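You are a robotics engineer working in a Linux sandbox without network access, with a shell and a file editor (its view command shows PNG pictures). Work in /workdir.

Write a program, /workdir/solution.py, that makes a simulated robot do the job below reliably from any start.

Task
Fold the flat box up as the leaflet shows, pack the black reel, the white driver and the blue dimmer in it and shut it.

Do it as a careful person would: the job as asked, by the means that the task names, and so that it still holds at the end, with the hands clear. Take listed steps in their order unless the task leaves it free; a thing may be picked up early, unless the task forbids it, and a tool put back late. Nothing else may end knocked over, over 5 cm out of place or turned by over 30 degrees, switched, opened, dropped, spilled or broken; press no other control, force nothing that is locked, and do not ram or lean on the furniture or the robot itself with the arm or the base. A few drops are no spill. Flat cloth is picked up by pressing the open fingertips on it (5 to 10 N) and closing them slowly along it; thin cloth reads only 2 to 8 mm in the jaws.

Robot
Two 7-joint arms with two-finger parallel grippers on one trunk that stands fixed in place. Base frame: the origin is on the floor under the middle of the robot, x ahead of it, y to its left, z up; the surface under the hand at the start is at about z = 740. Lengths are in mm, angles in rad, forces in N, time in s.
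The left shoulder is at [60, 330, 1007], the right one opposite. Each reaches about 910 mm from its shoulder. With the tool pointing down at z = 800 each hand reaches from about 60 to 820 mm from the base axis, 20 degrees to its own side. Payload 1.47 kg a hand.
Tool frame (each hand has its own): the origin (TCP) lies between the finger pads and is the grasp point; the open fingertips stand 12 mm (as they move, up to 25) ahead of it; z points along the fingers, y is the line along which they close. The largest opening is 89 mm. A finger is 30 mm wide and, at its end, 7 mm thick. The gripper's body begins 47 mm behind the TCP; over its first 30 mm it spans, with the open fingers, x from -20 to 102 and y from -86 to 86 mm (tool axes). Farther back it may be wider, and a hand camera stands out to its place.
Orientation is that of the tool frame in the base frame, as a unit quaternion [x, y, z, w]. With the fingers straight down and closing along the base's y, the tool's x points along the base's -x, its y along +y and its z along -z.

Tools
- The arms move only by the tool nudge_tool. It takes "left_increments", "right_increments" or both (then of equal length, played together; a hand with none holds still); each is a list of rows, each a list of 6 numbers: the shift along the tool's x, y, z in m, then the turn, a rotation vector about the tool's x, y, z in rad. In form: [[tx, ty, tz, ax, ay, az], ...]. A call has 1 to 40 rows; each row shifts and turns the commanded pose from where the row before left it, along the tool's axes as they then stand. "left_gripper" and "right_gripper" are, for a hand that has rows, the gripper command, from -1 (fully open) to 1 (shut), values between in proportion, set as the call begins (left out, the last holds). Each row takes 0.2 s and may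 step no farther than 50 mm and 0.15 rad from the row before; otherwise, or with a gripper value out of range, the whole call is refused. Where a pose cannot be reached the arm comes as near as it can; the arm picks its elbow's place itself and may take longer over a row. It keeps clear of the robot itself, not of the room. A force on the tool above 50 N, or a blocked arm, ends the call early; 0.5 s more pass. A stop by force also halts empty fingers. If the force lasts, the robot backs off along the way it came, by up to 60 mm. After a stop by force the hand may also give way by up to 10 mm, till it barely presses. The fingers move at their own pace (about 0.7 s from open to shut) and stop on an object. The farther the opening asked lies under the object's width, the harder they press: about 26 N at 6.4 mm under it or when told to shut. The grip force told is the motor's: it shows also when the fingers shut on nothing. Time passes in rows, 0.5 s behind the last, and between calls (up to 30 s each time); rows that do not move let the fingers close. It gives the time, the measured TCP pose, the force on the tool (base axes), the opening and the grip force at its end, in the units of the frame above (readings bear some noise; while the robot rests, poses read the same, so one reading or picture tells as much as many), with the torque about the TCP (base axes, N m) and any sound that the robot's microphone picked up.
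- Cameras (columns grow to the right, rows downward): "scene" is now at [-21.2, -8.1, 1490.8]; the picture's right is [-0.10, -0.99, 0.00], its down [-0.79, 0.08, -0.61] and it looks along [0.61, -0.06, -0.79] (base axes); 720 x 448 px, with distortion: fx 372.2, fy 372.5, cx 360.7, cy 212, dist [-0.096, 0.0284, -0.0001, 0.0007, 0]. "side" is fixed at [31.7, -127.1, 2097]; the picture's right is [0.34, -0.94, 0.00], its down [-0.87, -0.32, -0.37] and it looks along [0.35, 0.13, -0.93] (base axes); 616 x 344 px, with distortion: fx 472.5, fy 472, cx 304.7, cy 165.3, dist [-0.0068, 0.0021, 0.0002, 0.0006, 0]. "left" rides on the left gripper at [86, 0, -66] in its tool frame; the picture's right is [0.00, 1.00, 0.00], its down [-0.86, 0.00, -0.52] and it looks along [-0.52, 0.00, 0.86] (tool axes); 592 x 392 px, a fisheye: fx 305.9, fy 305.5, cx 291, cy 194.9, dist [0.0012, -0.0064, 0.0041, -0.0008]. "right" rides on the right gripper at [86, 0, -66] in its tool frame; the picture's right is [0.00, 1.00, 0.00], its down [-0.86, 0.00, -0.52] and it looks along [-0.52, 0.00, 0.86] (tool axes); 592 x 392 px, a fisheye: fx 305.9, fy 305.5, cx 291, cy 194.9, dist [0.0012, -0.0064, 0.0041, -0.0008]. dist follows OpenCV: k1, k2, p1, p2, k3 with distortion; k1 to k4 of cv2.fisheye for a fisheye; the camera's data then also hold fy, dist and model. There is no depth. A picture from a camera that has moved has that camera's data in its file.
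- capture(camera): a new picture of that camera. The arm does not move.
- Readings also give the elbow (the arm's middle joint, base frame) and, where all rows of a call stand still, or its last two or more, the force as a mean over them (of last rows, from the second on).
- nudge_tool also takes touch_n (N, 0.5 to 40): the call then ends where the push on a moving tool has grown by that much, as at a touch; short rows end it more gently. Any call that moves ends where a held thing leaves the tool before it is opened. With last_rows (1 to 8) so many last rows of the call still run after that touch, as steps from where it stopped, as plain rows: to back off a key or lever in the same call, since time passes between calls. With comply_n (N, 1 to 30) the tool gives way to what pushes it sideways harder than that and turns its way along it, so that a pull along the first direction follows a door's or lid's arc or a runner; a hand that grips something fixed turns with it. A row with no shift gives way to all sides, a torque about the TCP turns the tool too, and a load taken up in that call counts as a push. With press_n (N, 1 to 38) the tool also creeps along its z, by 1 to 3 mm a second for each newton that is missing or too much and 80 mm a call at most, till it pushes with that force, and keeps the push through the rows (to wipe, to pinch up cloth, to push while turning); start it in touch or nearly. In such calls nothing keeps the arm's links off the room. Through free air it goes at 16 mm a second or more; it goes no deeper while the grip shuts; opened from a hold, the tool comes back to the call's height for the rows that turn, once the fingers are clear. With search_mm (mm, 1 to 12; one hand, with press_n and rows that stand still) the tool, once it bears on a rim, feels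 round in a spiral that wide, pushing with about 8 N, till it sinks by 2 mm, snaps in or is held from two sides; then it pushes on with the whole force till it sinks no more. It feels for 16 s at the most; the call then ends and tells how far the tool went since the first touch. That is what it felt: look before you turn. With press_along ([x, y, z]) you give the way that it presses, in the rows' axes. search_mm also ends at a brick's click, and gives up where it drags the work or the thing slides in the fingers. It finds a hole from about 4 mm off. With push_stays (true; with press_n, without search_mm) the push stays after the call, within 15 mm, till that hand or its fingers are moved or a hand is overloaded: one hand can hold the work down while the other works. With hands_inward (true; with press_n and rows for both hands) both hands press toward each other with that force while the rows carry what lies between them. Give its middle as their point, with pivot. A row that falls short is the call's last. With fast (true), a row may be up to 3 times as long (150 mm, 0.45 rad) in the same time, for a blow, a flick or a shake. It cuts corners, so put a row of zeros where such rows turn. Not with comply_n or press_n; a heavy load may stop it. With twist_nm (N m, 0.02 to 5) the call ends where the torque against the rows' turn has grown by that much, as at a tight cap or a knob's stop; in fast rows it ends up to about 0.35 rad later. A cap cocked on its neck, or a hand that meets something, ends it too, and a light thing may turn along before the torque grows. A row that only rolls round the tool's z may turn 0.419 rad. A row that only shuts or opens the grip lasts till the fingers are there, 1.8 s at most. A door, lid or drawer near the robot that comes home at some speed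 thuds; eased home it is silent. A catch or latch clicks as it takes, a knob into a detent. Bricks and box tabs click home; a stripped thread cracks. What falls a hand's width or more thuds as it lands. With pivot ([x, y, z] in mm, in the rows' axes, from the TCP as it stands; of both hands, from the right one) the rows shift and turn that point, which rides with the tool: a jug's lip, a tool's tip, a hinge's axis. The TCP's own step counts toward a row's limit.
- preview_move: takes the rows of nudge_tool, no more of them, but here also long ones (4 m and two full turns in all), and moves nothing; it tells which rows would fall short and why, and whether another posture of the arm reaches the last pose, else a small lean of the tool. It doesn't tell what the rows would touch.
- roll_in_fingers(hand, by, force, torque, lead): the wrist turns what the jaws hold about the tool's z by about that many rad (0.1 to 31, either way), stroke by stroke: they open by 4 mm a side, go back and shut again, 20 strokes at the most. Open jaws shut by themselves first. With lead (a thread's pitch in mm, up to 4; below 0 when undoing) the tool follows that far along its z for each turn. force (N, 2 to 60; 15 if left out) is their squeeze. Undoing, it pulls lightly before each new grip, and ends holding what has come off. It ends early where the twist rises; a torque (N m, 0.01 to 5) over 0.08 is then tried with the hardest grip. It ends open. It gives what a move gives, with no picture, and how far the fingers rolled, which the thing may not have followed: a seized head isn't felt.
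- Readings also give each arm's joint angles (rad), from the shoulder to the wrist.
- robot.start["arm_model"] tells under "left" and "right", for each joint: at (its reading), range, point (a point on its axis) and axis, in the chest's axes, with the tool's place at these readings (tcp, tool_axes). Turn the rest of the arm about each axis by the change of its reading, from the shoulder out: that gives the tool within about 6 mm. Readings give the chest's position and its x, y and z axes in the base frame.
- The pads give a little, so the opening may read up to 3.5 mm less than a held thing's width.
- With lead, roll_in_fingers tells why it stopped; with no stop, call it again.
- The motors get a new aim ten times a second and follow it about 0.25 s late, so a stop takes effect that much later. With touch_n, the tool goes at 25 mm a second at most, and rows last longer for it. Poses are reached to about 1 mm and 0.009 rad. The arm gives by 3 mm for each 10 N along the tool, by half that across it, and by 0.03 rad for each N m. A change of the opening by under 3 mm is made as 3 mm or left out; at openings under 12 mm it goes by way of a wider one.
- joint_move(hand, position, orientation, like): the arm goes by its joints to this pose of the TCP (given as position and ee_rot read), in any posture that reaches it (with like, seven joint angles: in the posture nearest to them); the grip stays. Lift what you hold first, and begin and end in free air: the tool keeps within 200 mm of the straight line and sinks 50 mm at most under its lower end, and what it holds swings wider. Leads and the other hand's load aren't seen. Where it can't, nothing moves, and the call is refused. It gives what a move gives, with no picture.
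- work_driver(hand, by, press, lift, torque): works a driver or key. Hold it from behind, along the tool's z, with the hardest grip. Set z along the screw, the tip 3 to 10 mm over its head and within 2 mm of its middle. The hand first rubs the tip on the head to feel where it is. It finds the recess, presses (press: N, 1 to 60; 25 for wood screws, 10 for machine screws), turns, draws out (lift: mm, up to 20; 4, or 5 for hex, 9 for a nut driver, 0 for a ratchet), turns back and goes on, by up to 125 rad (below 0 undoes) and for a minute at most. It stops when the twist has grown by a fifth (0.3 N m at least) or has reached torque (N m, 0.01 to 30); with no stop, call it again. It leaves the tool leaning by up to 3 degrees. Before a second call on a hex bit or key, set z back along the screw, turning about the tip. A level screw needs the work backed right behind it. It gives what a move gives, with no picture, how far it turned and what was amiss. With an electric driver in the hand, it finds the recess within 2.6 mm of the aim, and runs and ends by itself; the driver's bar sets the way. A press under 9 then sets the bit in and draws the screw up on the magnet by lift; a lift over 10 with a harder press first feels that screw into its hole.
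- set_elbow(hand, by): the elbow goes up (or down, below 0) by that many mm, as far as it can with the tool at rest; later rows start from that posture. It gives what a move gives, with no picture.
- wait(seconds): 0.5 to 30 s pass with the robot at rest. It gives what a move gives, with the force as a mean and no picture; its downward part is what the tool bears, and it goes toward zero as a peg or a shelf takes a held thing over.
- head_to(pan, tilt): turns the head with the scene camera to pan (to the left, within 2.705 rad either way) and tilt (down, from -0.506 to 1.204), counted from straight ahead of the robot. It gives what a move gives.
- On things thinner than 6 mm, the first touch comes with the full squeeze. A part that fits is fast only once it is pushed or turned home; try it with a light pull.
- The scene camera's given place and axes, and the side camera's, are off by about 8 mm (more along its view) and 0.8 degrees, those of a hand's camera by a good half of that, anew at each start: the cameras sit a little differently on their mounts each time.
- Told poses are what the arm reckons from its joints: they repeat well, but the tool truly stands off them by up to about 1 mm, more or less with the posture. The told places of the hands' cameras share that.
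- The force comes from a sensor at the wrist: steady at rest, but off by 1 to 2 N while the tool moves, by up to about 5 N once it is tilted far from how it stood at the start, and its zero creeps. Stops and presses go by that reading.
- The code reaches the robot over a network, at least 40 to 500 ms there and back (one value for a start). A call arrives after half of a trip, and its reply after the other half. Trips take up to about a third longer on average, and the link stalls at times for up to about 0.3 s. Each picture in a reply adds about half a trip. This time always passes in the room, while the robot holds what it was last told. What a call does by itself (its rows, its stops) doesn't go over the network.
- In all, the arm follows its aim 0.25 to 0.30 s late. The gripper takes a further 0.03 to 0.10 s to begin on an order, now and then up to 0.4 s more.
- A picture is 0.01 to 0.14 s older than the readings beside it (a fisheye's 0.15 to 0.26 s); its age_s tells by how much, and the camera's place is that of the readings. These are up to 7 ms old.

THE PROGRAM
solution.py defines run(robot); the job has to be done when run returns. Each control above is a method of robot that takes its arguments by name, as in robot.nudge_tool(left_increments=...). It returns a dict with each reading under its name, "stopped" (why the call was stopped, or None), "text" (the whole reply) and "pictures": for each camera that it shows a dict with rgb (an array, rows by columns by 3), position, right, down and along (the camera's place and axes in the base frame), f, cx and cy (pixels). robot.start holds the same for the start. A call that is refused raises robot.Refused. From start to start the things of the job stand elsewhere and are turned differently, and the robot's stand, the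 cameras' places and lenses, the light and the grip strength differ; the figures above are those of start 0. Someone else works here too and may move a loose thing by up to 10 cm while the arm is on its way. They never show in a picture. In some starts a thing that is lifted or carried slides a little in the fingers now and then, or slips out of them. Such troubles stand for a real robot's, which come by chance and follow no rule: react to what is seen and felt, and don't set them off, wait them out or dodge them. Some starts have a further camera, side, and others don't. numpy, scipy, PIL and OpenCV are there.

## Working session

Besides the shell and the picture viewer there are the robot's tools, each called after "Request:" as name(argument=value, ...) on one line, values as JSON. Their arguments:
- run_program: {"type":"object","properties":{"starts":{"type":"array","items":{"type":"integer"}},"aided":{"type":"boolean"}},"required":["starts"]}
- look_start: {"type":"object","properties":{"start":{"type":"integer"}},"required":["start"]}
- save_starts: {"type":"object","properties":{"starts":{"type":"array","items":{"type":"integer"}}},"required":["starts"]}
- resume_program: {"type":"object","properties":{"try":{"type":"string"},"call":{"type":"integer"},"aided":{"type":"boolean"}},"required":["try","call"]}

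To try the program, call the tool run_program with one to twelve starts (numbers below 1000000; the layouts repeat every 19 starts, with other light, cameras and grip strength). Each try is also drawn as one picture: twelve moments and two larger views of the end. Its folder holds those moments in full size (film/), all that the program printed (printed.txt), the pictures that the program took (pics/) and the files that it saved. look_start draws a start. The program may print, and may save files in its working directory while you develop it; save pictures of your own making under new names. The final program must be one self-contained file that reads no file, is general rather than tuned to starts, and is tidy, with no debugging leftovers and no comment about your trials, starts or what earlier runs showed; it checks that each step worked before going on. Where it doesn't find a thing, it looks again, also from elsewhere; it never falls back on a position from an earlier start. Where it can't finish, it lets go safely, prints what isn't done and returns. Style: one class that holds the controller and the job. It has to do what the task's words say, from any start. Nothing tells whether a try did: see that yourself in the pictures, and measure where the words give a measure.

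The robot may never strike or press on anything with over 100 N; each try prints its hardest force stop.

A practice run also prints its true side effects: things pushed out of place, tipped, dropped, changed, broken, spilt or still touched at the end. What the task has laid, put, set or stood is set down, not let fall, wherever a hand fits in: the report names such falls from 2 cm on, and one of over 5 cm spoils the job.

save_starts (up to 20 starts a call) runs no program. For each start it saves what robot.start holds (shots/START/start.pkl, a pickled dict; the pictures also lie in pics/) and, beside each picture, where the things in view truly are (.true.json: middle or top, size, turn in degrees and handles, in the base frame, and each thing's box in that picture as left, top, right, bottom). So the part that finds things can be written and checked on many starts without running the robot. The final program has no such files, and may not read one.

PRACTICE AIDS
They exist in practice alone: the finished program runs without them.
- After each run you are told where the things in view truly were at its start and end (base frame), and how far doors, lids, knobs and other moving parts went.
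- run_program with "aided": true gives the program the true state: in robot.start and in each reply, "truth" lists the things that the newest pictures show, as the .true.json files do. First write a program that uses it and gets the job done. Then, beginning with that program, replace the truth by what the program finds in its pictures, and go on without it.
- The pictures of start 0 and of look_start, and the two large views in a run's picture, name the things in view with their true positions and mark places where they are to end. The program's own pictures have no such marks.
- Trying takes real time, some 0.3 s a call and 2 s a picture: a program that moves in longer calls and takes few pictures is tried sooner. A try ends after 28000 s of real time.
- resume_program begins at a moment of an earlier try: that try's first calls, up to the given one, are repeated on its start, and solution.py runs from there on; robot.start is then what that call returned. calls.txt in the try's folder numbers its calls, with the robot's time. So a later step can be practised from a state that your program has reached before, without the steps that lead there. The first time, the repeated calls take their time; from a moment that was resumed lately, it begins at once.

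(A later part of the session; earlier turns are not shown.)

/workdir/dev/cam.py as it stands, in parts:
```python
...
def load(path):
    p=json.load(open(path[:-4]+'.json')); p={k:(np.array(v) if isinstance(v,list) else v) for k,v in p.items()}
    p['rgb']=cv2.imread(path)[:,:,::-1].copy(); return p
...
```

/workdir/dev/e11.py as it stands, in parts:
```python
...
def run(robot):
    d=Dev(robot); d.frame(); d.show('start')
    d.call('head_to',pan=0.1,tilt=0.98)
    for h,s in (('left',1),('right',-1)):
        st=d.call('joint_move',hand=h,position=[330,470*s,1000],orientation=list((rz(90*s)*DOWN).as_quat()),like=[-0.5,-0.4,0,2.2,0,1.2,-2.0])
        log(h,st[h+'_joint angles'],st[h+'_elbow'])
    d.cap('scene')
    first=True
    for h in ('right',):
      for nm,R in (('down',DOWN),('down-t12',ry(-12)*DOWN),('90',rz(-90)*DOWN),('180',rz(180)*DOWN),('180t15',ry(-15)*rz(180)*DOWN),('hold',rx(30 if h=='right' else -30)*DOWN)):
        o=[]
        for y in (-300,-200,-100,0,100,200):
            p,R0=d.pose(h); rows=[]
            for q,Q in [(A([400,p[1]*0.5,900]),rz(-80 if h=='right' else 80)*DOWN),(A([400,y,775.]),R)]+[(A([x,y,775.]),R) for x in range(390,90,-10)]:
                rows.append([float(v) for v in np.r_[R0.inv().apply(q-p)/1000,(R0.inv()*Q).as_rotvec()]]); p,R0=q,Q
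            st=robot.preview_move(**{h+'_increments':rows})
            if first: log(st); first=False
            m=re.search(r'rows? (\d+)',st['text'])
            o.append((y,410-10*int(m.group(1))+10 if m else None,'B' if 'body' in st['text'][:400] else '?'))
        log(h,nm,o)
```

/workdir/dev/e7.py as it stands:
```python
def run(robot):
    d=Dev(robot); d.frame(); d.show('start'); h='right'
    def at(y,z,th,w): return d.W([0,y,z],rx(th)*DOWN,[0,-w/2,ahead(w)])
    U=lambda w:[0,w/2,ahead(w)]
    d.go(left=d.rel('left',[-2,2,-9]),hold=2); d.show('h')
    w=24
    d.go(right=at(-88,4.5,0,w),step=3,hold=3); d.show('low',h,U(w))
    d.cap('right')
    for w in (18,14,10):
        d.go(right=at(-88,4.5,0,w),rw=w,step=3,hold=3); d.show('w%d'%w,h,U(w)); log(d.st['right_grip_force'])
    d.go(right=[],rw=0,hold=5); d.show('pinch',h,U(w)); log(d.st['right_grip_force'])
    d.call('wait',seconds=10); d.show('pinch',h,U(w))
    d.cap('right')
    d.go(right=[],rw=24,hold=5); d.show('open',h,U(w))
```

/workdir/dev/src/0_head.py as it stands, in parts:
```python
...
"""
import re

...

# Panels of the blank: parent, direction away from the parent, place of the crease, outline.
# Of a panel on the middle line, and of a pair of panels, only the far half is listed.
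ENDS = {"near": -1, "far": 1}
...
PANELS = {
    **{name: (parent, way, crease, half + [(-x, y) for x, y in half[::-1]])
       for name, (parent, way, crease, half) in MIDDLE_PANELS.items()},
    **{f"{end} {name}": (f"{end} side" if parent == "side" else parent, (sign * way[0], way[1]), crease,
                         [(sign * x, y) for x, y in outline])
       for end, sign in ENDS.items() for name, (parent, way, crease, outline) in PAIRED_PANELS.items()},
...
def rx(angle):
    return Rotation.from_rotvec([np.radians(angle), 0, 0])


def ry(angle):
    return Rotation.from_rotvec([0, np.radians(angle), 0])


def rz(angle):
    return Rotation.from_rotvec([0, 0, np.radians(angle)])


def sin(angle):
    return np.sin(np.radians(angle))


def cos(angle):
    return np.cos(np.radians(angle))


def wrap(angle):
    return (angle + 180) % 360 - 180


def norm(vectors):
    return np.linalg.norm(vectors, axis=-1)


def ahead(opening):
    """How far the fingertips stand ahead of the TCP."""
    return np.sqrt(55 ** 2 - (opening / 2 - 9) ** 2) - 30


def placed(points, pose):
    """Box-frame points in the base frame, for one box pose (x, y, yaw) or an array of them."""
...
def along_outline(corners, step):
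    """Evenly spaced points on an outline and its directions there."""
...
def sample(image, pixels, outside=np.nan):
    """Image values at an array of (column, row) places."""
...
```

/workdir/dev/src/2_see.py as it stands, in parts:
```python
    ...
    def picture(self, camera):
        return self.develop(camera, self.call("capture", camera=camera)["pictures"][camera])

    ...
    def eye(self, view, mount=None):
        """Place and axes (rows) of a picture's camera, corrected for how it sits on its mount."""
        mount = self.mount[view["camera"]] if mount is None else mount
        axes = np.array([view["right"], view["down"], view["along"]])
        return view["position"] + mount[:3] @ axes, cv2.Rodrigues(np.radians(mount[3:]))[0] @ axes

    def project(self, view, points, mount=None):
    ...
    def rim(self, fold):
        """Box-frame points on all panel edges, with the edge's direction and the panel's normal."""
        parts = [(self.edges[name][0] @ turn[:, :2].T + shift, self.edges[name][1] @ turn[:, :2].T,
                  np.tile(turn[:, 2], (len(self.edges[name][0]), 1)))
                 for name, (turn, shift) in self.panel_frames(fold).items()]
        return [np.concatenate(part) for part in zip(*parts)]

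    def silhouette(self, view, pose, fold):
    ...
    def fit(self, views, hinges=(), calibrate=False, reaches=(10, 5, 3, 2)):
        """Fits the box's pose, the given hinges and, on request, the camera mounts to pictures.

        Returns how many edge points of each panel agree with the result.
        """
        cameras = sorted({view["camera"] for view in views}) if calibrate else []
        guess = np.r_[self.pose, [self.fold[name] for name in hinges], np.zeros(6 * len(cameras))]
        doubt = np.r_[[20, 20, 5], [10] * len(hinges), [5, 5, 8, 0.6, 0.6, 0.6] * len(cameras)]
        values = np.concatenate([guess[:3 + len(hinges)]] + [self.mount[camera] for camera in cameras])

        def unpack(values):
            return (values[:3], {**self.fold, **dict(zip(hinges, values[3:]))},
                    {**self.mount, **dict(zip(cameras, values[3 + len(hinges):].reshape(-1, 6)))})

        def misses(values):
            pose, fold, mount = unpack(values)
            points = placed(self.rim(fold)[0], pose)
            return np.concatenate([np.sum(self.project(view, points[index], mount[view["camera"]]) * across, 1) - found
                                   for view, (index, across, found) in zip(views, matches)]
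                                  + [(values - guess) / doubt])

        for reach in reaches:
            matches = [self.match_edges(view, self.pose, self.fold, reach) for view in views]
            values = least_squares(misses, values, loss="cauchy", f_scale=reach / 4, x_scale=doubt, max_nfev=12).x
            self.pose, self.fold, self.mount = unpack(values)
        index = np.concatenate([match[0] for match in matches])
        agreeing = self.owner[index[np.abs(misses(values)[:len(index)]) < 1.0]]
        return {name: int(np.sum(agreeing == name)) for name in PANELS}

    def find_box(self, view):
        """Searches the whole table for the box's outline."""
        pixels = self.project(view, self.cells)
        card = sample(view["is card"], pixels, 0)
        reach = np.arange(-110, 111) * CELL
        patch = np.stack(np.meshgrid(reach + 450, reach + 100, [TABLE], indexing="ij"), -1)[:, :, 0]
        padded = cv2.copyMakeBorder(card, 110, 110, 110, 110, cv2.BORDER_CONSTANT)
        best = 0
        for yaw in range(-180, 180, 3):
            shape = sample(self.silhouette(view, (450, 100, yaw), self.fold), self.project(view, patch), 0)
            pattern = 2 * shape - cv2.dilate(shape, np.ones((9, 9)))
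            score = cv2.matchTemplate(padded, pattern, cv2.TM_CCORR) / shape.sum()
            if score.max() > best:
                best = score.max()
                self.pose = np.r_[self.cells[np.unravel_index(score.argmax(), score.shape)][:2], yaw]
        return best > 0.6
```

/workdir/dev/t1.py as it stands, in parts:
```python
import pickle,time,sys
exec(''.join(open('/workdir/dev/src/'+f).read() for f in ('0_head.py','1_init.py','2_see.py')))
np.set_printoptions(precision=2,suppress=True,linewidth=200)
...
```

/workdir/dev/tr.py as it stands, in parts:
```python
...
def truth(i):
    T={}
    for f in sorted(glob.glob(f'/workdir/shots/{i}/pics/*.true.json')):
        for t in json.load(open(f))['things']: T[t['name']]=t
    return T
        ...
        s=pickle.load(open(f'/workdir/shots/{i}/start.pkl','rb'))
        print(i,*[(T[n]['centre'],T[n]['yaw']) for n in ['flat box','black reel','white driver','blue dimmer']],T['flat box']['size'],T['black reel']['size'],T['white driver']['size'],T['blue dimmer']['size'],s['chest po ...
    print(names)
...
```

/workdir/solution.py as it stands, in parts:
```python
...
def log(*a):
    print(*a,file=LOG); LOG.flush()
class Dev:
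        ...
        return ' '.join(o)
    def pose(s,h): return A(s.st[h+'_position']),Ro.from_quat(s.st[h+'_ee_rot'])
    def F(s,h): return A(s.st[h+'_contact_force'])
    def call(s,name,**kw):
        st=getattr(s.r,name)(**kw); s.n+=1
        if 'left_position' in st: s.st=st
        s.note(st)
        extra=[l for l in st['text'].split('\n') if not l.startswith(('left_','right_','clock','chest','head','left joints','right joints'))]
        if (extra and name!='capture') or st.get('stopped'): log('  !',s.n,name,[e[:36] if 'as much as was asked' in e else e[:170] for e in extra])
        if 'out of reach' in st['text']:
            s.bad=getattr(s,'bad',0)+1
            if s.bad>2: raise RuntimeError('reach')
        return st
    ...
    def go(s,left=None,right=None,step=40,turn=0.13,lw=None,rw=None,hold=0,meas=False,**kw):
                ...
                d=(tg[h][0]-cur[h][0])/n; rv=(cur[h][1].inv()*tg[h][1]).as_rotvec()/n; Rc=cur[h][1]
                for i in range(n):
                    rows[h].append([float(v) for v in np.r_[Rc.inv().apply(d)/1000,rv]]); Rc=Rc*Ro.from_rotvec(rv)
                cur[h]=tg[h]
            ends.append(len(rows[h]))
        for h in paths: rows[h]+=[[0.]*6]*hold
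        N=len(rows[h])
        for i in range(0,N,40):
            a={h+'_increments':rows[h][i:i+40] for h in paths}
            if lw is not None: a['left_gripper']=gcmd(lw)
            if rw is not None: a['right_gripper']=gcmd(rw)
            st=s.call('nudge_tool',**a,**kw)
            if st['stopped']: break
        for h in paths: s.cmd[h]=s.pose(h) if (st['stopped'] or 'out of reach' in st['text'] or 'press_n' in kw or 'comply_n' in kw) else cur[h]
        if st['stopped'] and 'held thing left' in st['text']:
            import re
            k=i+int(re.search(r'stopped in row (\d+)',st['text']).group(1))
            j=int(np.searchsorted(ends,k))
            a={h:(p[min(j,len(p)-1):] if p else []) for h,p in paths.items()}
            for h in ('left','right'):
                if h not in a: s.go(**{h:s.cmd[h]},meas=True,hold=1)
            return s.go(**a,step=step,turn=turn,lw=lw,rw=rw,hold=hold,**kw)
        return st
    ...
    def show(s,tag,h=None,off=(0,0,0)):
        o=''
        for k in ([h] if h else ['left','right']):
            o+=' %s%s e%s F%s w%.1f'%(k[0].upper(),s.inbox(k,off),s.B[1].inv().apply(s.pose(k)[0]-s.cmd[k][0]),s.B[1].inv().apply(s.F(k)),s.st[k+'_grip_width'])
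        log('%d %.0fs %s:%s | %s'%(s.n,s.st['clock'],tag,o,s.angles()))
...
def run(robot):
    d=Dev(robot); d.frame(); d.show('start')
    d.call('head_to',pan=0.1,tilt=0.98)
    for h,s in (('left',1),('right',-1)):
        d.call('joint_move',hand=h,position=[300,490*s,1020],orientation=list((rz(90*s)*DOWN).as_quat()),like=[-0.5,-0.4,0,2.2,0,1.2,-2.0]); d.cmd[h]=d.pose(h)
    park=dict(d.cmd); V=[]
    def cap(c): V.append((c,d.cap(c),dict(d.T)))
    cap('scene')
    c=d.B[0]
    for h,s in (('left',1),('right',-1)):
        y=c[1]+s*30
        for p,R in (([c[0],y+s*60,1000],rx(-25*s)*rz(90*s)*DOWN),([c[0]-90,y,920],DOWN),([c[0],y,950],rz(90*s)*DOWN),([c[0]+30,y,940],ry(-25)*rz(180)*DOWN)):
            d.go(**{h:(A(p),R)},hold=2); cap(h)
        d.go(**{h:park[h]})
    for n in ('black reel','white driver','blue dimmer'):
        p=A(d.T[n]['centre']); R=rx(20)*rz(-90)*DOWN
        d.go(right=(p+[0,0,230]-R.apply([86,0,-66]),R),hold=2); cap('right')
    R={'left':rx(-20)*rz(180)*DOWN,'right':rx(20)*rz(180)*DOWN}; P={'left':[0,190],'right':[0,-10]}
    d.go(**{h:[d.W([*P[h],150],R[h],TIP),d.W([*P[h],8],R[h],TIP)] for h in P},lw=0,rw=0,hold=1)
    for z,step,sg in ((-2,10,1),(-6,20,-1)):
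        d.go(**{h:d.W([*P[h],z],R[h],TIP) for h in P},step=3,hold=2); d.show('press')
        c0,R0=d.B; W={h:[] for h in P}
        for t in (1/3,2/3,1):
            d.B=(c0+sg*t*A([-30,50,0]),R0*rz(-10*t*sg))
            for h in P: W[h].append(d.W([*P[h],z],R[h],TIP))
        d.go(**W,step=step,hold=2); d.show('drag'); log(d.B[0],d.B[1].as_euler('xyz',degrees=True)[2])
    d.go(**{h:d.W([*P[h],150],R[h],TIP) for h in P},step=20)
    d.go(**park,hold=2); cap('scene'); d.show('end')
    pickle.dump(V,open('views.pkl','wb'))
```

View /workdir/dev/a.png

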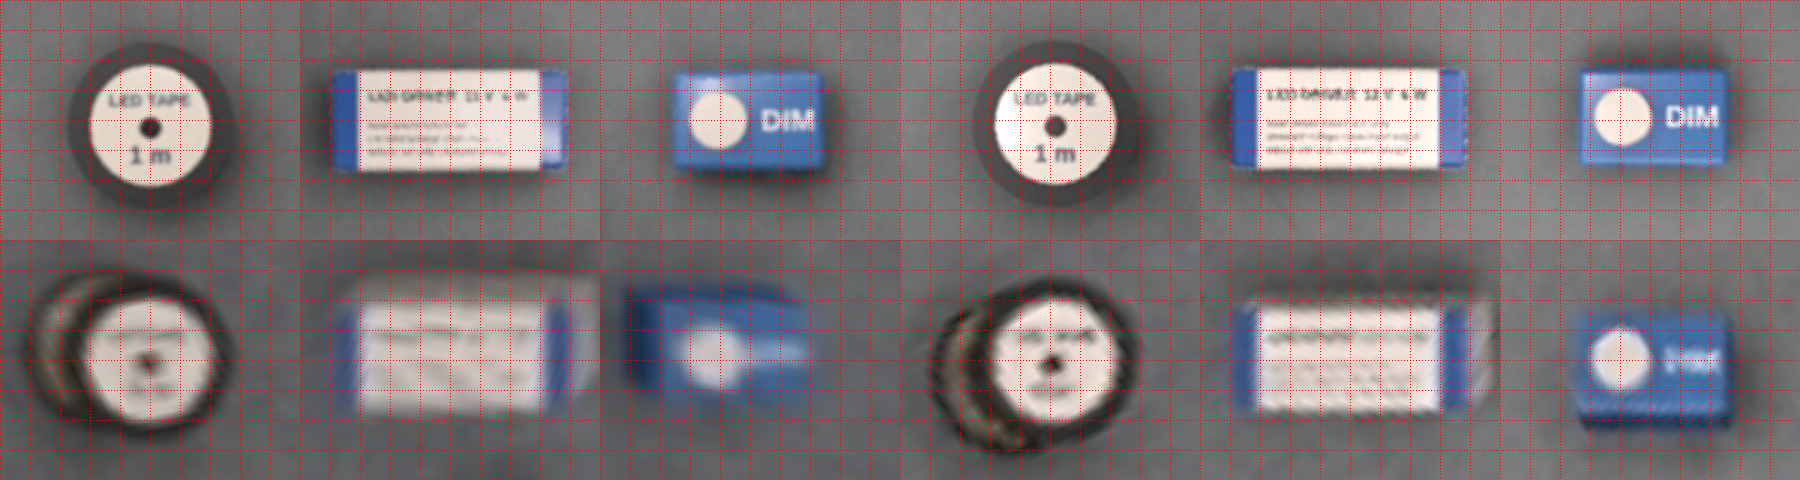

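```bash
cd /workdir/dev/src; python3 - <<'E'
p='0_head.py'; s=open(p).read()
a=s.index('import re'); b=s.index('# Panels of the blank')
s=s[:a]+'''import itertools
import re
from functools import partial
from types import SimpleNamespace

import cv2
import numpy as np
from scipy.optimize import least_squares
from scipy.spatial.transform import Rotation

HANDS = ("left", "right")
SIDE = {"left": 1, "right": -1}
OTHER = {"left": "right", "right": "left"}
UPRIGHT = Rotation.identity()
DOWN = Rotation.from_quat([0, 1, 0, 0])
WIDEST = 88.9
UPPER_ARM, FOREARM, WRIST_OFFSET, HAND_LENGTH = 297.7, 351.2, 76.0, 247.0
PARKED_JOINTS = [-0.5, -0.4, 0.0, 2.2, 0.0, 1.2, -2.0]

TABLE = 740.0
CELL = 4.0
HOVER = 110
CARD = 3.0
WALL_HEIGHT = 52.5

# Length, width and height of each thing, and its place in the box.
ITEMS = {
    "black reel": SimpleNamespace(size=(56, 56, 16), place=(-33, 28)),
    "white driver": SimpleNamespace(size=(80, 34, 18), place=(0, -35)),
    "blue dimmer": SimpleNamespace(size=(52, 34, 19), place=(34, 30)),
}

'''+s[b:]
s=s.replace('''def ahead(opening):
    """How far the fingertips stand ahead of the TCP."""
    return np.sqrt(55 ** 2 - (opening / 2 - 9) ** 2) - 30
''','''def unit(vectors):
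    return vectors / norm(vectors)[..., None]


def tip(opening=0, x=0, y=0, above=0):
    """A point at the fingertips, counted from the TCP of a hand that points down."""
    return np.array([x, y, above + 30 - np.sqrt(55 ** 2 - (opening / 2 - 9) ** 2)])


def lean(hand, angle):
    """The tilt that leans a hand toward its own side."""
    return rx(-SIDE[hand] * angle)
''')
s+='''def distance_from(mask):
    """Distance of every map cell from a region, negative inside it."""
    outside, inside = (cv2.distanceTransform(np.uint8(part), cv2.DIST_L2, 5) for part in (mask == 0, mask != 0))
    return np.clip(outside - inside, -250, 250) * np.float32(CELL)


'''
open(p,'w').write(s)
E
cat > 1_init.py <<'E'
class BoxJob:
    """Controller and job.  A step that goes wrong raises RuntimeError and is tried again."""

    def __init__(self, robot):
        self.robot = robot
        self.state = robot.start
        chest, axes = np.array(self.state["chest position"]), np.array(self.state["chest axes"])
        self.shoulder = {hand: chest + self.state["arm_model"][hand]["point"][0] @ axes for hand in HANDS}
        self.aim = {hand: self.tool(hand) for hand in HANDS}
        self.tare = {hand: np.zeros(3) for hand in HANDS}
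        self.carrying = False

        self.mount = {camera: np.zeros(6) for camera in ("scene", *HANDS)}
        self.grey = {camera: np.full(3, 95, np.float32) for camera in self.mount}
        self.cells = np.stack(np.meshgrid(np.arange(100, 1000, CELL), np.arange(-700, 850, CELL), [TABLE],
                                          indexing="ij"), -1)[:, :, 0]
        self.bare_table = self.cells[60:150:3, 60:300:3].reshape(-1, 3)
        self.room = None
        self.overview = None
        self.items = {}

        self.pose = None
        self.fold = dict.fromkeys(PANELS, 0.0)
        self.edges = {name: along_outline(panel[3], 4) for name, panel in PANELS.items()}
        self.owner = np.array([name for name in PANELS for _ in self.edges[name][0]])

    # ------------------------------------------------------------------ moving

    def call(self, control, **arguments):
        reply = getattr(self.robot, control)(**arguments)
        if "left_position" in reply:
            self.state = reply
        return reply

    def tool(self, hand):
        return np.array(self.state[hand + "_position"]), Rotation.from_quat(self.state[hand + "_ee_rot"])

    def force(self, hand):
        return self.state[hand + "_contact_force"] - self.tare[hand]

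    def frame(self, spin, origin=(0, 0), turn=0, box=None):
        """Working axes on the box, or on whatever has the pose box, for a hand spun by spin.

        at() gives the tool pose that puts a fingertip point on a point of these axes; where() and
        push() tell in these axes where a hand's fingertip point is and what force the hand exerts.
        """
        box = self.pose if box is None else box
        zero, axes = placed((*origin, 0), box), rz(box[2] + turn)
        straight = rz(spin - turn) * DOWN

        def at(point, finger=tip(), tilt=UPRIGHT):
            return zero + axes.apply(point - tilt.apply(finger)), axes * tilt * straight

        def where(hand, finger=tip()):
            position, rotation = self.tool(hand)
            return axes.inv().apply(position + (rotation * straight.inv()).apply(finger) - zero)

        return SimpleNamespace(at=at, where=where, push=lambda hand: -axes.inv().apply(self.force(hand)))

    def move(self, paths, opening=None, step=40, turn=7.5, rest=2, **options):
        """Moves the hands in step through their lists of poses; step and turn are per row.

        Tells whether the move ended at a touch that was asked for.
        """
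        self.overview = None
        rows, ends = {hand: [] for hand in paths}, []
        for hand in paths:
            if norm(self.force(hand)) < 1.2:
                self.aim[hand] = self.tool(hand)
        for goals in zip(*paths.values()):
            legs = {hand: (goal[0] - self.aim[hand][0], (self.aim[hand][1].inv() * goal[1]).as_rotvec())
                    for hand, goal in zip(paths, goals)}
            count = 1 + int(max(max(norm(shift) / step, np.degrees(norm(swing)) / turn)
                                for shift, swing in legs.values()))
            for (hand, (shift, swing)), goal in zip(legs.items(), goals):
                axes = self.aim[hand][1] * Rotation.from_rotvec(np.outer(np.arange(count) / count, swing))
                rows[hand] += (np.c_[axes.inv().apply(shift) / 1000, np.tile(swing, (count, 1))] / count).tolist()
                self.aim[hand] = goal
            ends.append(count + (ends[-1] if ends else 0))

        for first in range(0, ends[-1] + rest, 40):
            for hand in paths:
                options[hand + "_increments"] = (rows[hand] + [[0.0] * 6] * rest)[first:first + 40]
                if opening is not None:
                    options[hand + "_gripper"] = float(np.clip(1 - 2 * opening / WIDEST, -1, 1))
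            reply = self.call("nudge_tool", **options)
            if reply["stopped"] or "out of reach" in reply["text"]:
                break
        else:
            return False

        before = dict(self.aim)
        self.aim.update({hand: self.tool(hand) for hand in (HANDS if reply["stopped"] else paths)})
        if "held thing left" in reply["text"] and not self.carrying:
            # Card that slides off both pads stops the call and takes the other hand's push away.
            for hand in set(HANDS) - set(paths):
                self.move({hand: [before[hand]]})
            row = re.search(r"stopped in row (\d+)", reply["text"])
            leg = min(np.searchsorted(ends, first + (int(row.group(1)) if row else 40)), len(ends) - 1)
            return self.move({hand: path[leg:] for hand, path in paths.items()}, opening, step, turn, rest)
        if "touch_n" in options and reply["stopped"] and "held thing left" not in reply["text"]:
            return True
        raise RuntimeError(reply["stopped"] or "a pose is out of reach")

    def shift(self, hand, by, **options):
        position, rotation = self.aim[hand]
        return self.move({hand: [(position + by, rotation)]}, **options)

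    def grip(self, hand, opening):
        self.shift(hand, 0, opening=opening, rest=5)
        return self.state[hand + "_grip_width"]

    def insist(self, goals, limit=20):
        """Brings hands to their goals against the card's spring, pushing no harder than limit."""
        self.move({hand: [goal] for hand, goal in goals.items()}, step=4)
        for _ in range(3):
            short = {hand: goal[0] - self.tool(hand)[0] for hand, goal in goals.items()}
            if max(map(norm, short.values())) < 1 or max(norm(self.force(hand)) for hand in goals) > limit:
                return
            self.move({hand: [(self.aim[hand][0] + short[hand], goal[1])] for hand, goal in goals.items()}, step=4)

    def travel(self, goals, opening=None, step=40):
        """Goes through free air, rolling each wrist the way round that its last joint allows."""
        paths = {}
        for hand, (position, rotation) in goals.items():
            start, axes = self.aim[hand] = self.tool(hand)
            change = axes.inv() * rotation
            roll = 2 * np.degrees(np.arctan2(*change.as_quat()[2:]))
            swing = (change * rz(-roll)).as_rotvec()
            needed = (self.posture(hand, position, *rotation.as_matrix().T[::2])[2]
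                      - np.degrees(self.state[hand + "_joint angles"][6]))
            roll = needed + wrap(roll - needed)
            paths[hand] = [(start + (position - start) * t, axes * Rotation.from_rotvec(swing * t) * rz(roll * t))
                           for t in (0.25, 0.5, 0.75, 1)]
        self.move(paths, opening, step)
        for hand in goals:
            self.tare[hand] = np.array(self.state[hand + "_contact_force"])

    def rise(self, hand):
        """Lets go of the card and lifts a hand clear of the box."""
        if self.tool(hand)[0][2] > TABLE + HOVER:
            return
        if self.state[hand + "_grip_force"] > 5 and self.state[hand + "_grip_width"] > 2:
            self.grip(hand, self.state[hand + "_grip_width"] + 20)
        if norm(self.force(hand)) > 3:
            self.move({hand: [(self.tool(hand)[0] + (0, 0, 1), self.aim[hand][1])]}, step=4, rest=0)
        self.shift(hand, (0, 0, TABLE + HOVER + 30 - self.aim[hand][0][2]), step=25, rest=0)

    def park(self, hands=HANDS):
        """Takes the hands out of the head camera's view, into a known posture."""
        goals = {hand: (np.array([320, 490 * SIDE[hand], TABLE + 280]), rz(90 * SIDE[hand]) * DOWN) for hand in hands}
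        goals = {hand: goal for hand, goal in goals.items() if norm(self.tool(hand)[0] - goal[0]) > 10}
        for hand in goals:
            self.rise(hand)
        if goals:
            self.travel(goals)
        for hand, (position, rotation) in goals.items():
            if np.abs(np.subtract(self.state[hand + "_joint angles"], PARKED_JOINTS)).max() > 0.5:
                self.call("joint_move", hand=hand, position=position.tolist(),
                          orientation=rotation.as_quat().tolist(), like=PARKED_JOINTS)
                self.aim[hand] = self.tool(hand)

    def press(self, holds):
        """Lowers shut fingers on the card until they press straight down with their force."""
        def above(hold, height):
            corner = np.abs(hold.tilt.as_matrix()[2, :2]) @ (15, 4.5)
            return self.frame(180).at(np.add(hold.point, (0, 0, corner + height)), tilt=hold.tilt)

        if self.move({hold.hand: [above(hold, 5)] for hold in holds}, rest=1, touch_n=8):
            raise RuntimeError("something is under the holding finger")
        self.move({hold.hand: [above(hold, -3)] for hold in holds}, step=3)
        for _ in range(6):
            excess = {hold.hand: self.force(hold.hand) - (0, 0, hold.force) for hold in holds}
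            if all(abs(force[2]) < 3 and norm(force[:2]) < 2.5 for force in excess.values()):
                return
            self.move({hand: [(self.aim[hand][0] + np.clip(force, -12, 10) * (0.6, 0.6, 0.4), self.aim[hand][1])]
                       for hand, force in excess.items()}, step=3)
        if any(self.force(hold.hand)[2] < hold.force / 2 for hold in holds):
            raise RuntimeError("the holding finger found no card")

E
cat > 3_room.py <<'E'
    def look_down(self, hand, point, height=280):
        """A hand camera's picture from right above a box-frame point."""
        rotation = lean(hand, 25) * rz(90 * SIDE[hand]) * DOWN
        camera = placed((*point, height), self.pose)
        self.travel({hand: (camera - rotation.apply((86, 0, -66)), rotation)}, WIDEST)
        return self.picture(hand)

    def calibrate(self):
        """Learns how the cameras sit on their mounts from several views of the flat blank."""
        views = [self.survey()]
        for hand in HANDS:
            views.append(self.look_down(hand, (0, 50 - 50 * SIDE[hand]), 300))
            x, y = np.clip(self.pose[:2], (400, -60), (500, 130))
            for position, rotation in (((x - 30, y, TABLE + 220), ry(-25) * rz(180) * DOWN),
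                                       ((x - 40, y - 30, TABLE + 200), rz(-100 * SIDE[hand]) * DOWN),
                                       ((x - 60, y, TABLE + 190), rz(25 * SIDE[hand]) * DOWN)):
                self.travel({hand: (np.array(position), rotation)})
                views.append(self.picture(hand))
            self.park()
        before = self.pose
        views.append(self.survey())
        if np.abs(self.pose - before).max() > 1.5:
            raise RuntimeError("the blank moved while it was being measured")
        if self.fit(views, calibrate=True, reaches=(25, 12, 6, 3, 2)) < 150 * len(views):
            raise RuntimeError("the blank's outline is not clear in the pictures")
        self.overview = None

    def track(self, cameras):
        """Measures the box once more just before it is touched."""
        before = self.pose
        agreeing = self.fit([self.picture(camera) for camera in cameras])
        if agreeing < 60 or np.abs(self.pose - before).max() > 5:
            raise RuntimeError("the box is no longer where it was")

    def read_hinges(self, views, ranges):
        """Finds the angles of hinges from the box's outline; hidden ones stay as expected."""
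        def agreement(angles):
            fold = {**self.fold, **dict(zip(ranges, angles))}
            area = sum(np.sum(self.silhouette(view, self.pose, fold) * (view["is card"] - 0.5)) for view in views)
            return area - 0.5 * sum(abs(fold[name] - self.fold[name]) for name in ranges)

        self.fold.update(zip(ranges, max(itertools.product(*ranges.values()), key=agreement)))

    # ------------------------------------------------------------------ seeing the table

    @staticmethod
    def item_pattern(name, yaw, scale, foot):
        """How white and how blue a thing looks from above; foot is how far its base shows beside its top."""
        reach = np.arange(-round(52 / scale), round(52 / scale) + 1) * scale
        grid = np.stack(np.meshgrid(reach, reach, indexing="ij"), -1)
        axes = np.array([[cos(yaw), -sin(yaw)], [sin(yaw), cos(yaw)]])

        def patch(length, width, x=0, shift=0):
            beyond = np.abs((grid - shift) @ axes - (x, 0)) - (length / 2, width / 2)
            return np.clip(0.5 - beyond.max(-1) / scale, 0, 1)

        def disc(radius, x=0):
            return np.clip(0.5 - (norm(grid @ axes - (x, 0)) - radius) / scale, 0, 1)

        if name == "black reel":
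            white = disc(20.3) - disc(3.5)
            blue = 0 * white
        elif name == "white driver":
            white = patch(60, 33)
            blue = patch(79, 33) - white
        else:
            white = disc(9.7, -10.5) + 0.4 * patch(17, 8, 12.5)
            blue = np.max([patch(51, 33, shift=foot * t) * (1 - t / 2) for t in (0, 0.5, 1)], 0) - white
        return np.float32(np.dstack([white, blue]))

    def find_item(self, view, name, centre, reach, scale, floor=0):
        """The pose of a thing that lies within reach of centre, or None."""
        height = ITEMS[name].size[2]
        steps = np.arange(-reach - 52, reach + 52, scale)
        grid = np.stack(np.meshgrid(centre[0] + steps, centre[1] + steps, [TABLE + floor + height],
                                    indexing="ij"), -1)[:, :, 0]
        colour = sample(view["colour"], self.project(view, grid), 1)
        image = np.clip(np.dstack([(colour.min(-1) - 1.1) / 0.45, (colour[..., 2] - colour[..., 0] - 0.1) / 0.4]), 0, 1)
        ray = self.eye(view)[0] - (*centre[:2], TABLE)

        def match(yaw):
            pattern = self.item_pattern(name, yaw, scale, height * ray[:2] / ray[2])
            window = np.float32(cv2.dilate(pattern.sum(-1), np.ones((round(16 / scale) | 1,) * 2)) > 0)
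            score = (2 * cv2.matchTemplate(image, pattern, cv2.TM_CCORR)
                     - cv2.matchTemplate(np.sum(image ** 2, -1), window, cv2.TM_CCORR)) / np.sum(pattern ** 2)
            row, column = np.add(np.unravel_index(score.argmax(), score.shape), len(pattern) // 2)
            return score.max(), *grid[row, column, :2], yaw

        best = max(map(match, {"black reel": [0], "white driver": range(0, 180, 12)}.get(name, range(0, 360, 15))))
        if name != "black reel":
            best = max(map(match, best[3] + np.arange(-8, 8.1, 2 * scale)))
        return np.array(best[1:]) if best[0] > 0.55 else None

    def survey(self):
        """Finds the box, the things and the free room with the head camera."""
        if self.overview is not None:
            return self.overview
        self.park()
        view = self.picture("scene")
        if self.pose is None or self.overlap(view) < 0.9:
            for pan, tilt in ((0.35, 0.98), (-0.2, 0.98), (0.1, 0.8), (0.1, 0.98)):
                if self.find_box(view):
                    break
                self.call("head_to", pan=pan, tilt=tilt)
                view = self.picture("scene")
            else:
                self.pose = None
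                raise RuntimeError("the box is not to be seen")
        self.fit([view], reaches=(20, 10, 5, 3, 2))
        self.find_items(view)
        self.map_room(view)
        self.overview = view
        return view

    def overlap(self, view):
        shape = self.silhouette(view, self.pose, self.fold)
        return np.sum(shape * view["is card"]) / max(shape.sum(), 1)

    def find_items(self, view):
        for name in ITEMS:
            found = self.find_item(view, name, self.items.pop(name), 20, 2) if name in self.items else None
            if found is None:
                found = self.find_item(view, name, (520, -100), 450, 3)
            if found is not None:
                self.items[name] = found

    def map_room(self, view):
        """Maps the distances from the table's rim, from tall things and from what stands beside the table."""
        pixels = self.project(view, self.cells)
        red, green, blue = np.moveaxis(sample(cv2.GaussianBlur(view["colour"], (0, 0), 0.7), pixels, 0.01), -1, 0)
        hue = np.abs(np.log(red / blue))

        def largest_hull(mask, within=1):
            count, labels = cv2.connectedComponents(cv2.morphologyEx(np.uint8(mask), cv2.MORPH_OPEN, np.ones((3, 3))))
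            areas = np.bincount((labels * within).ravel(), minlength=count + 1)[1:]
            hull = np.zeros(mask.shape, np.uint8)
            if areas.max() * CELL ** 2 > 8000:
                cv2.fillConvexPoly(hull, cv2.convexHull(cv2.findNonZero(np.uint8(labels == 1 + areas.argmax()))), 1)
            return hull

        grey = (hue < 0.13) & (green > 0.72) & (green < 1.35)
        table = largest_hull(cv2.morphologyEx(np.uint8(grey), cv2.MORPH_OPEN, np.ones((5, 5))))
        if not table.any():
            raise RuntimeError("the table is not to be seen")
        paper = cv2.morphologyEx(np.uint8((hue < 0.28) & (blue > 1.4)), cv2.MORPH_CLOSE, np.ones((3, 3)))
        tall = largest_hull(paper, table)
        beside = (table == 0) & (self.cells[..., 0] > self.cells[table > 0][:, 0].min() + 60)
        self.room = np.dstack([-distance_from(table), distance_from(tall), distance_from(beside) + 10])
        self.bare_table = self.cells[grey & (table > 0)][::11]

    # ------------------------------------------------------------------ planning

    def posture(self, hand, position, x_axis, z_axis):
        """Stretch of the arm, bend of the wrist and angle of the last joint, with the elbow up."""
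        def level(vectors):
            return unit(vectors - np.sum(vectors * z_axis, -1, keepdims=True) * z_axis)

        flange = position - HAND_LENGTH * z_axis - self.shoulder[hand]
        toward = level(-flange)
        for _ in range(2):
            wrist = flange + WRIST_OFFSET * toward
            stretch, outward = norm(wrist)[..., None], unit(wrist)
            part = np.minimum((UPPER_ARM ** 2 - FOREARM ** 2 + stretch ** 2) / (2 * stretch), UPPER_ARM)
            upward = unit((0, 0, 1) - outward[..., 2:] * outward)
            forearm = unit(wrist - part * outward - np.sqrt(np.abs(UPPER_ARM ** 2 - part ** 2)) * upward)
            toward = level(-forearm)
        bend = np.degrees(np.arccos(np.sum(forearm * z_axis, -1)))
        roll = np.arctan2(np.sum(np.cross(x_axis, toward) * z_axis, -1), -np.sum(x_axis * toward, -1))
        return stretch[..., 0], bend, np.degrees(roll)

    def clearance(self, points, radii, items):
        """Least gap between balls and the things on the table; the leaflet leans back as it rises."""
        low = points[..., 2] - TABLE - radii
        cell = (points[..., 1::-1] - self.cells[0, 0, 1::-1]) / CELL
        tall = sample(self.room, cell - np.maximum(low, 0)[..., None] * (0, 0.4 / CELL), 100)[..., 1]
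        beside = sample(self.room, cell, 100)[..., 2]
        gap = np.minimum(tall - radii, np.maximum(beside - radii, low - 35))
        for name, pose in items.items():
            length, width, height = ITEMS[name].size
            offset, way = points[..., :2] - pose[:2], np.array([cos(pose[2]), sin(pose[2])])
            away = norm(offset - np.clip(offset @ way, (width - length) / 1.6, (length - width) / 1.6)[..., None] * way)
            gap = np.minimum(gap, np.maximum(away - width / 2 - radii, low - height))
        return gap.min(-1)

    @staticmethod
    def hand_shape(opening):
        """The hand as balls in the tool frame: centres and radii."""
        balls = [(86, 0, -66, 20), (0, 0, -140, 45), (0, 0, -200, 50)]
        for sign in (-1, 1):
            balls += [(x, sign * (opening / 2 + 2), -tip(opening)[2] - 7, 7) for x in (-9, 9)]
            balls += [(0, sign * (opening / 2 + 4), -15, 15), (0, sign * (opening / 4 + 46), -62, 18),
                      (0, sign * 25, -105, 38)]
        return np.array(balls)[:, :3], np.array(balls)[:, 3]

    def margin(self, hand, pose, opening, boxes, items):
        """By how many mm a hand pose, given for a box at the origin, is safe for each box pose."""
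        position, rotation = pose[0] - (0, 0, TABLE), pose[1]
        centres, radii = self.hand_shape(opening)
        centres = position + rotation.apply(centres)
        balls = placed(centres, boxes)
        tcp, x_end, z_end = np.moveaxis(placed(position + rotation.apply([(0, 0, 0), (1, 0, 0), (0, 0, 1)]), boxes), 1, 0)
        stretch, bend, roll = self.posture(hand, tcp, x_end - tcp, z_end - tcp)
        margins = [618 - stretch, 2 * (bend - 20), 2 * (160 - np.abs(roll)), tcp[:, 0] - 205,
                   self.clearance(balls, radii, items) - 8]
        margins += [np.min(norm(balls[..., :2] - shoulder[:2]) - radii, 1) - 160 for shoulder in self.shoulder.values()]
        standing = centres[:, 2] - radii < 6
        if standing.any():
            cell = (balls[:, standing, 1::-1] - self.cells[0, 0, 1::-1]) / CELL
            margins.append(sample(self.room, cell, -100)[..., 0].min(1) - 12)
        return np.min(margins, 0)

    def way_margin(self, way, boxes, items):
        """The least margin of all the poses in one way of doing a step."""
        stances = [(hold.hand, 180, 0, hold.point, hold.tilt) for hold in way.holds]
        stances += [(reach.hand, reach.spin, reach.opening, *stop) for reach in way.reaches for stop in reach.stops]
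        return np.min([self.margin(hand, self.frame(spin, box=(0, 0, 0)).at(point, tip(opening), tilt),
                                   opening, boxes, items)
                       for hand, spin, opening, point, tilt in stances], 0)

    def best_place(self, steps, items):
        """A box pose with room for the first step and for as many of the later ones as may be."""
        offsets = itertools.product(range(-152, 153, 8), range(-180, 181, 12), range(-24, 25, 6))
        boxes = np.array(list(offsets)) + (*self.pose[:2], 0)
        first = np.max([self.way_margin(way, boxes, items) for way in steps[0].ways], 0)
        promising = np.argsort(-first)[:max(1500, np.sum(first > 8))]
        boxes, first = boxes[promising], first[promising]

        outline = self.rim(self.fold)[0][::4]
        allowed = min(12, self.clearance(placed(outline, self.pose), 0, items) - 3)
        for part in (0.2, 0.4, 0.7, 1):
            gap = self.clearance(placed(outline, self.pose + part * (boxes - self.pose)), 0, items)
            first = np.minimum(first, 4 * (gap - allowed))
        first = np.minimum(first, self.way_margin(self.sliding_way(), boxes, items) + 10)

        score = 3 * np.minimum(first, 16) - 0.04 * norm((boxes - self.pose) * (1, 1, 4))
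        lasting = first
        for step in steps[1:]:
            lasting = np.minimum(lasting, np.max([self.way_margin(way, boxes, items) for way in step.ways], 0))
            if lasting.max() <= 0:
                break
            score += np.clip(lasting, 0, 10)
        return boxes[score.argmax()], first[score.argmax()]

E
cat > 4_job.py <<'E'
    def make_room(self, steps):
        """Slides the box, and moves things aside, until the first step can be done; tells in which way."""
        for tries_left in range(6, -1, -1):
            self.survey()
            margins = [min(self.way_margin(way, self.pose[None], self.loose_items())[0], 20) for way in steps[0].ways]
            if max(margins) >= 0 or not tries_left:
                break
            goal, margin = self.best_place(steps, self.loose_items())
            if margin < 4 and self.loose_items():
                free_goal, free_margin = self.best_place(steps, {})
                if free_margin > margin + 4:
                    self.move_aside(free_goal)
                    continue
            if margin < max(margins) + 2:
                break
            self.slide(goal)
        if max(margins) < -7:
            raise RuntimeError("there is no room for the hands")
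        return steps[0].ways[int(np.argmax(margins))]

    @staticmethod
    def hold(hand, point, tilt, force=30):
        return SimpleNamespace(hand=hand, point=(*point, CARD)[:3], tilt=lean(hand, tilt), force=force)

    @staticmethod
    def reach(hand, spin, opening, *stops):
        """Outer stops (point, tilt) of a working hand's path, beginning with the place where it waits."""
        return SimpleNamespace(hand=hand, spin=spin, opening=opening, stops=stops)

    def take_stand(self, way):
        """Brings the hands over the box, looks at it again and holds it down."""
        if way.holds:
            self.travel({hold.hand: self.frame(180).at((*hold.point[:2], HOVER), tilt=hold.tilt)
                         for hold in way.holds}, 0)
        for reach in way.reaches:
            point, tilt = reach.stops[0]
            self.travel({reach.hand: self.frame(reach.spin).at(point, tip(reach.opening), tilt)}, reach.opening)
        self.track(HANDS)
        if way.holds:
            self.press(way.holds)

    def sliding_way(self):
        return SimpleNamespace(holds=[self.hold("right", (0, -30), 18, 15), self.hold("left", (0, 160), 10, 15)],
                               reaches=[])

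    def slide(self, goal):
        """Slides the box along the table under two fingers."""
        self.take_stand(self.sliding_way())
        change = goal - self.pose
        change *= 1 + min(1.0, 7 / norm(change * (1, 1, 1.7)))
        centre = placed((0, 0, 0), self.pose)
        self.move({hand: [(centre + (*change[:2] * t, 0) + rz(change[2] * t).apply(position - centre),
                           rz(change[2] * t) * rotation) for t in (0.25, 0.5, 0.75, 1)]
                   for hand, (position, rotation) in self.aim.items()}, step=10)

    # ------------------------------------------------------------------ folding

    def lifting_way(self, panel, length, offset, hand, spin, opening, hold, gap=7):
        """A panel is lifted at its free edge, length from its crease and offset along it."""
        outward, crease = np.array(PANELS[panel][1]), PANELS[panel][2]
        origin = outward * crease + np.abs(outward[::-1]) * offset
        outside = origin + outward * (length + gap + 15)
        stops = ((*outside, HOVER), UPRIGHT), ((*outside, 0), UPRIGHT), ((*origin - 15 * outward, 20), UPRIGHT)
        return SimpleNamespace(holds=[hold] if hold else [], reaches=[self.reach(hand, spin, opening, *stops)],
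                               panel=panel, length=length, gap=gap, hand=hand, opening=opening,
                               axes=(spin, origin, np.degrees(np.arctan2(*-outward[::-1]))))

    def get_under(self, way):
        """Walks the open fingers under the edge of a flat panel; tells how far off the edge was.

        The panel lies toward -x of the working axes.  One finger lifts the edge a little by
        friction, the other stays on the table and takes it over from below.
        """
        hand, axes, half = way.hand, self.frame(*way.axes), way.opening / 2 + 2
        first, second = tip(way.opening, 15, half), tip(way.opening, 15, -half)
        askew, x = rz(-4) * rx(-1), -way.length - way.gap
        self.move({hand: [axes.at((x, half, 100), first, askew), axes.at((x, half, 4), first, askew)]}, step=25)
        self.move({hand: [axes.at((x + 1, half, -1.5), first, askew)]}, step=3)
        for _ in range(4):
            if axes.push(hand)[2] < -1.5:
                break
            self.shift(hand, (0, 0, -1.2))
        ground = axes.where(hand, first)[2]

        x = 2 - way.length
        for _ in range(6):
            self.move({hand: [axes.at((x, half, ground + 0.5), first, askew)]}, step=3)
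            if axes.push(hand)[0] > 7:
                break
            x += min(0.8 * (8 - axes.push(hand)[0]), 4)
        off = axes.where(hand, first)[0] + way.length
        if abs(off) > 6:
            raise RuntimeError("the fingers missed the edge of the " + way.panel)

        rock = rx(np.degrees(5.3 / (2 * half)))
        self.move({hand: [axes.at((x + 0.5, half, ground + 7.5), first, rz(-4) * rock)]}, step=2, rest=1)
        self.move({hand: [axes.at((x + 0.5, half, ground + 7.5), first, rock),
                          axes.at((x + 0.5, -half, ground + 2.2), second, rz(6) * rock),
                          axes.at((x + 1, -half, ground + 6.2), second, rz(6))]}, step=2)
        return off

    def swing_up(self, way):
        """Swings a panel upright on the fingers' edges; tells how far off its crease was."""
        hand, axes, length = way.hand, self.frame(*way.axes), way.length
        angle, off = self.fold[way.panel], 0
        flat = angle < np.degrees(8 / length)
        if flat:
            angle, off = np.degrees(13 / length), self.get_under(way)

        def on_edge(a, away=0):
            radius = length - (6 * (1 - a / 110) if length < 60 else 6 * min(1, a / 1.4 / angle) + a / 15)
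            point = (off * (1 if length < 150 else cos(a)) - radius * cos(a) - away, 0,
                     2 + radius * sin(a) - 10 * (a / 90) ** 2)
            return axes.at(point, tip(way.opening, 15, above=5), ry(-min(a - angle + 5, 15)))

        if not flat:
            self.move({hand: [on_edge(angle, length * (1 - cos(angle)) + way.gap + 6)]}, step=20)
        self.move({hand: [on_edge(a) for a in np.linspace(angle, 90, 8 + int(length / 35))]},
                  step=4 if length < 60 else 6)
        return off

    def crease_upright(self, way, radius, wait):
        """Folds a panel far over and holds it there, so that it springs back to upright."""
        off = self.swing_up(way)
        hand, axes, edge = way.hand, self.frame(*way.axes), tip(way.opening, 15)
        points = [np.array([off - radius * cos(a) - 1.5 * sin(a), 0, 1.5 + radius * sin(a) - 1.5 * cos(a)])
                  for a in np.linspace(90, self.overfold[way.panel], 5)]
        path = [axes.at(point, edge, ry(-6)) for point in points]
        self.move({hand: path}, step=8)
        aim = points[-1]
        for _ in range(6):
            short = points[-1] - axes.where(hand, edge)
            if short[2] > -0.7 or axes.push(hand)[2] < -25:
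                break
            aim = aim + 1.3 * short
            self.move({hand: [axes.at(aim, edge, ry(-6))]}, step=4)
        self.call("wait", seconds=wait)
        self.move({hand: path[::-1] + [axes.at((-25, 0, 40), edge), axes.at((-25, 0, HOVER), edge)]}, step=15)
        self.fold[way.panel] = 95.0

    def is_upright(self, panel):
        """Measures a side or a wing; if it sprang back too far, the next try folds it farther."""
        end, kind = panel.split()
        ears = [f"{end} {which} ear" for which in ("front", "back")] if kind == "side" else []
        views = [self.survey(), self.look_down("left", (0, 0 if ears else 190))]
        for name in [panel] + ears:
            self.read_hinges(views[1:], {name: range(0, 110, 3) if name == panel else range(-70, 30, 4)})
        self.fit(views, [panel] + ears)
        if 70 < self.fold[panel] < 91:
            self.overfold[panel] = min(self.overfold[panel] + 94 - self.fold[panel], 170)
        return self.fold[panel] >= 91

    @staticmethod
    def ear_stop(ear, angle):
        """Where the shut fingers stand, and how they lean, to push an ear to an angle."""
        signs = np.array([ENDS[ear.split()[0]], PANELS[ear][1][1]])
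        behind = np.array([cos(angle), sin(angle)])
        point = (81.5, 83.2) + 40 * np.array([-sin(angle), cos(angle)]) + behind * (1.5 + np.abs(behind) @ (15, 6))
        x, y = behind * signs
        return (*point * signs, 11), Rotation.from_rotvec(np.radians(12) * np.array([-y, x, 0]))

    def ear_way(self, ear, spin):
        hand = "left" if "back" in ear else "right"
        hold = self.hold("right", (0, -130), 15, 15) if hand == "left" else self.hold("left", (0, 45), 35)
        stops = [self.ear_stop(ear, angle) for angle in (-50, 0, 90, 163)]
        waiting = ((*stops[0][0][:2], HOVER), stops[0][1])
        return SimpleNamespace(holds=[hold], reaches=[self.reach(hand, spin, 0, waiting, *stops)],
                               panel=ear, hand=hand, spin=spin)

    def fold_ear(self, way):
        """Sweeps an ear far inward; after a front ear, nudges its side wall square again."""
        hand, axes = way.hand, self.frame(way.spin)
        stops = [self.ear_stop(way.panel, a) for a in np.linspace(min(self.fold[way.panel] - 15, -30), 163, 13)]
        path = [axes.at(point, tilt=tilt) for point, tilt in stops]
        over = [axes.at((*point[:2], 70), tilt=tilt) for point, tilt in stops]
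        self.move({hand: [over[0], path[0]]}, step=20, rest=0)
        self.move({hand: path[1:]}, step=10, rest=17)
        self.move({hand: path[-2:5:-1] + [over[6]]}, step=20, rest=0)
        self.fold[way.panel] = 92.0
        if "front" in way.panel:
            sign = ENDS[way.panel.split()[0]]
            self.move({hand: [axes.at((sign * x, -60, z), tip(0, -15 * sign))
                              for x, z in ((97, 70), (97, 35), (79.5, 35), (97, 35))]}, step=8)

    def is_ear_in(self, ear):
        side = PANELS[ear][0]
        views = [self.survey(), self.look_down("left", (-60 * PANELS[side][1][0], 60 * PANELS[ear][1][1]), 240)]
        self.read_hinges(views[1:], {ear: range(-68, 93, 8)})
        self.fit(views, [side])
        return self.fold[ear] > 60

    def front_way(self):
        way = self.lifting_way("front wall", 105, 0, "right", -90, 70, self.hold("left", (0, 45), 35))
        way.later = [self.reach("right", 180, 40, ((0, -199, 36), rx(35)), ((0, -104, 64), rx(55)),
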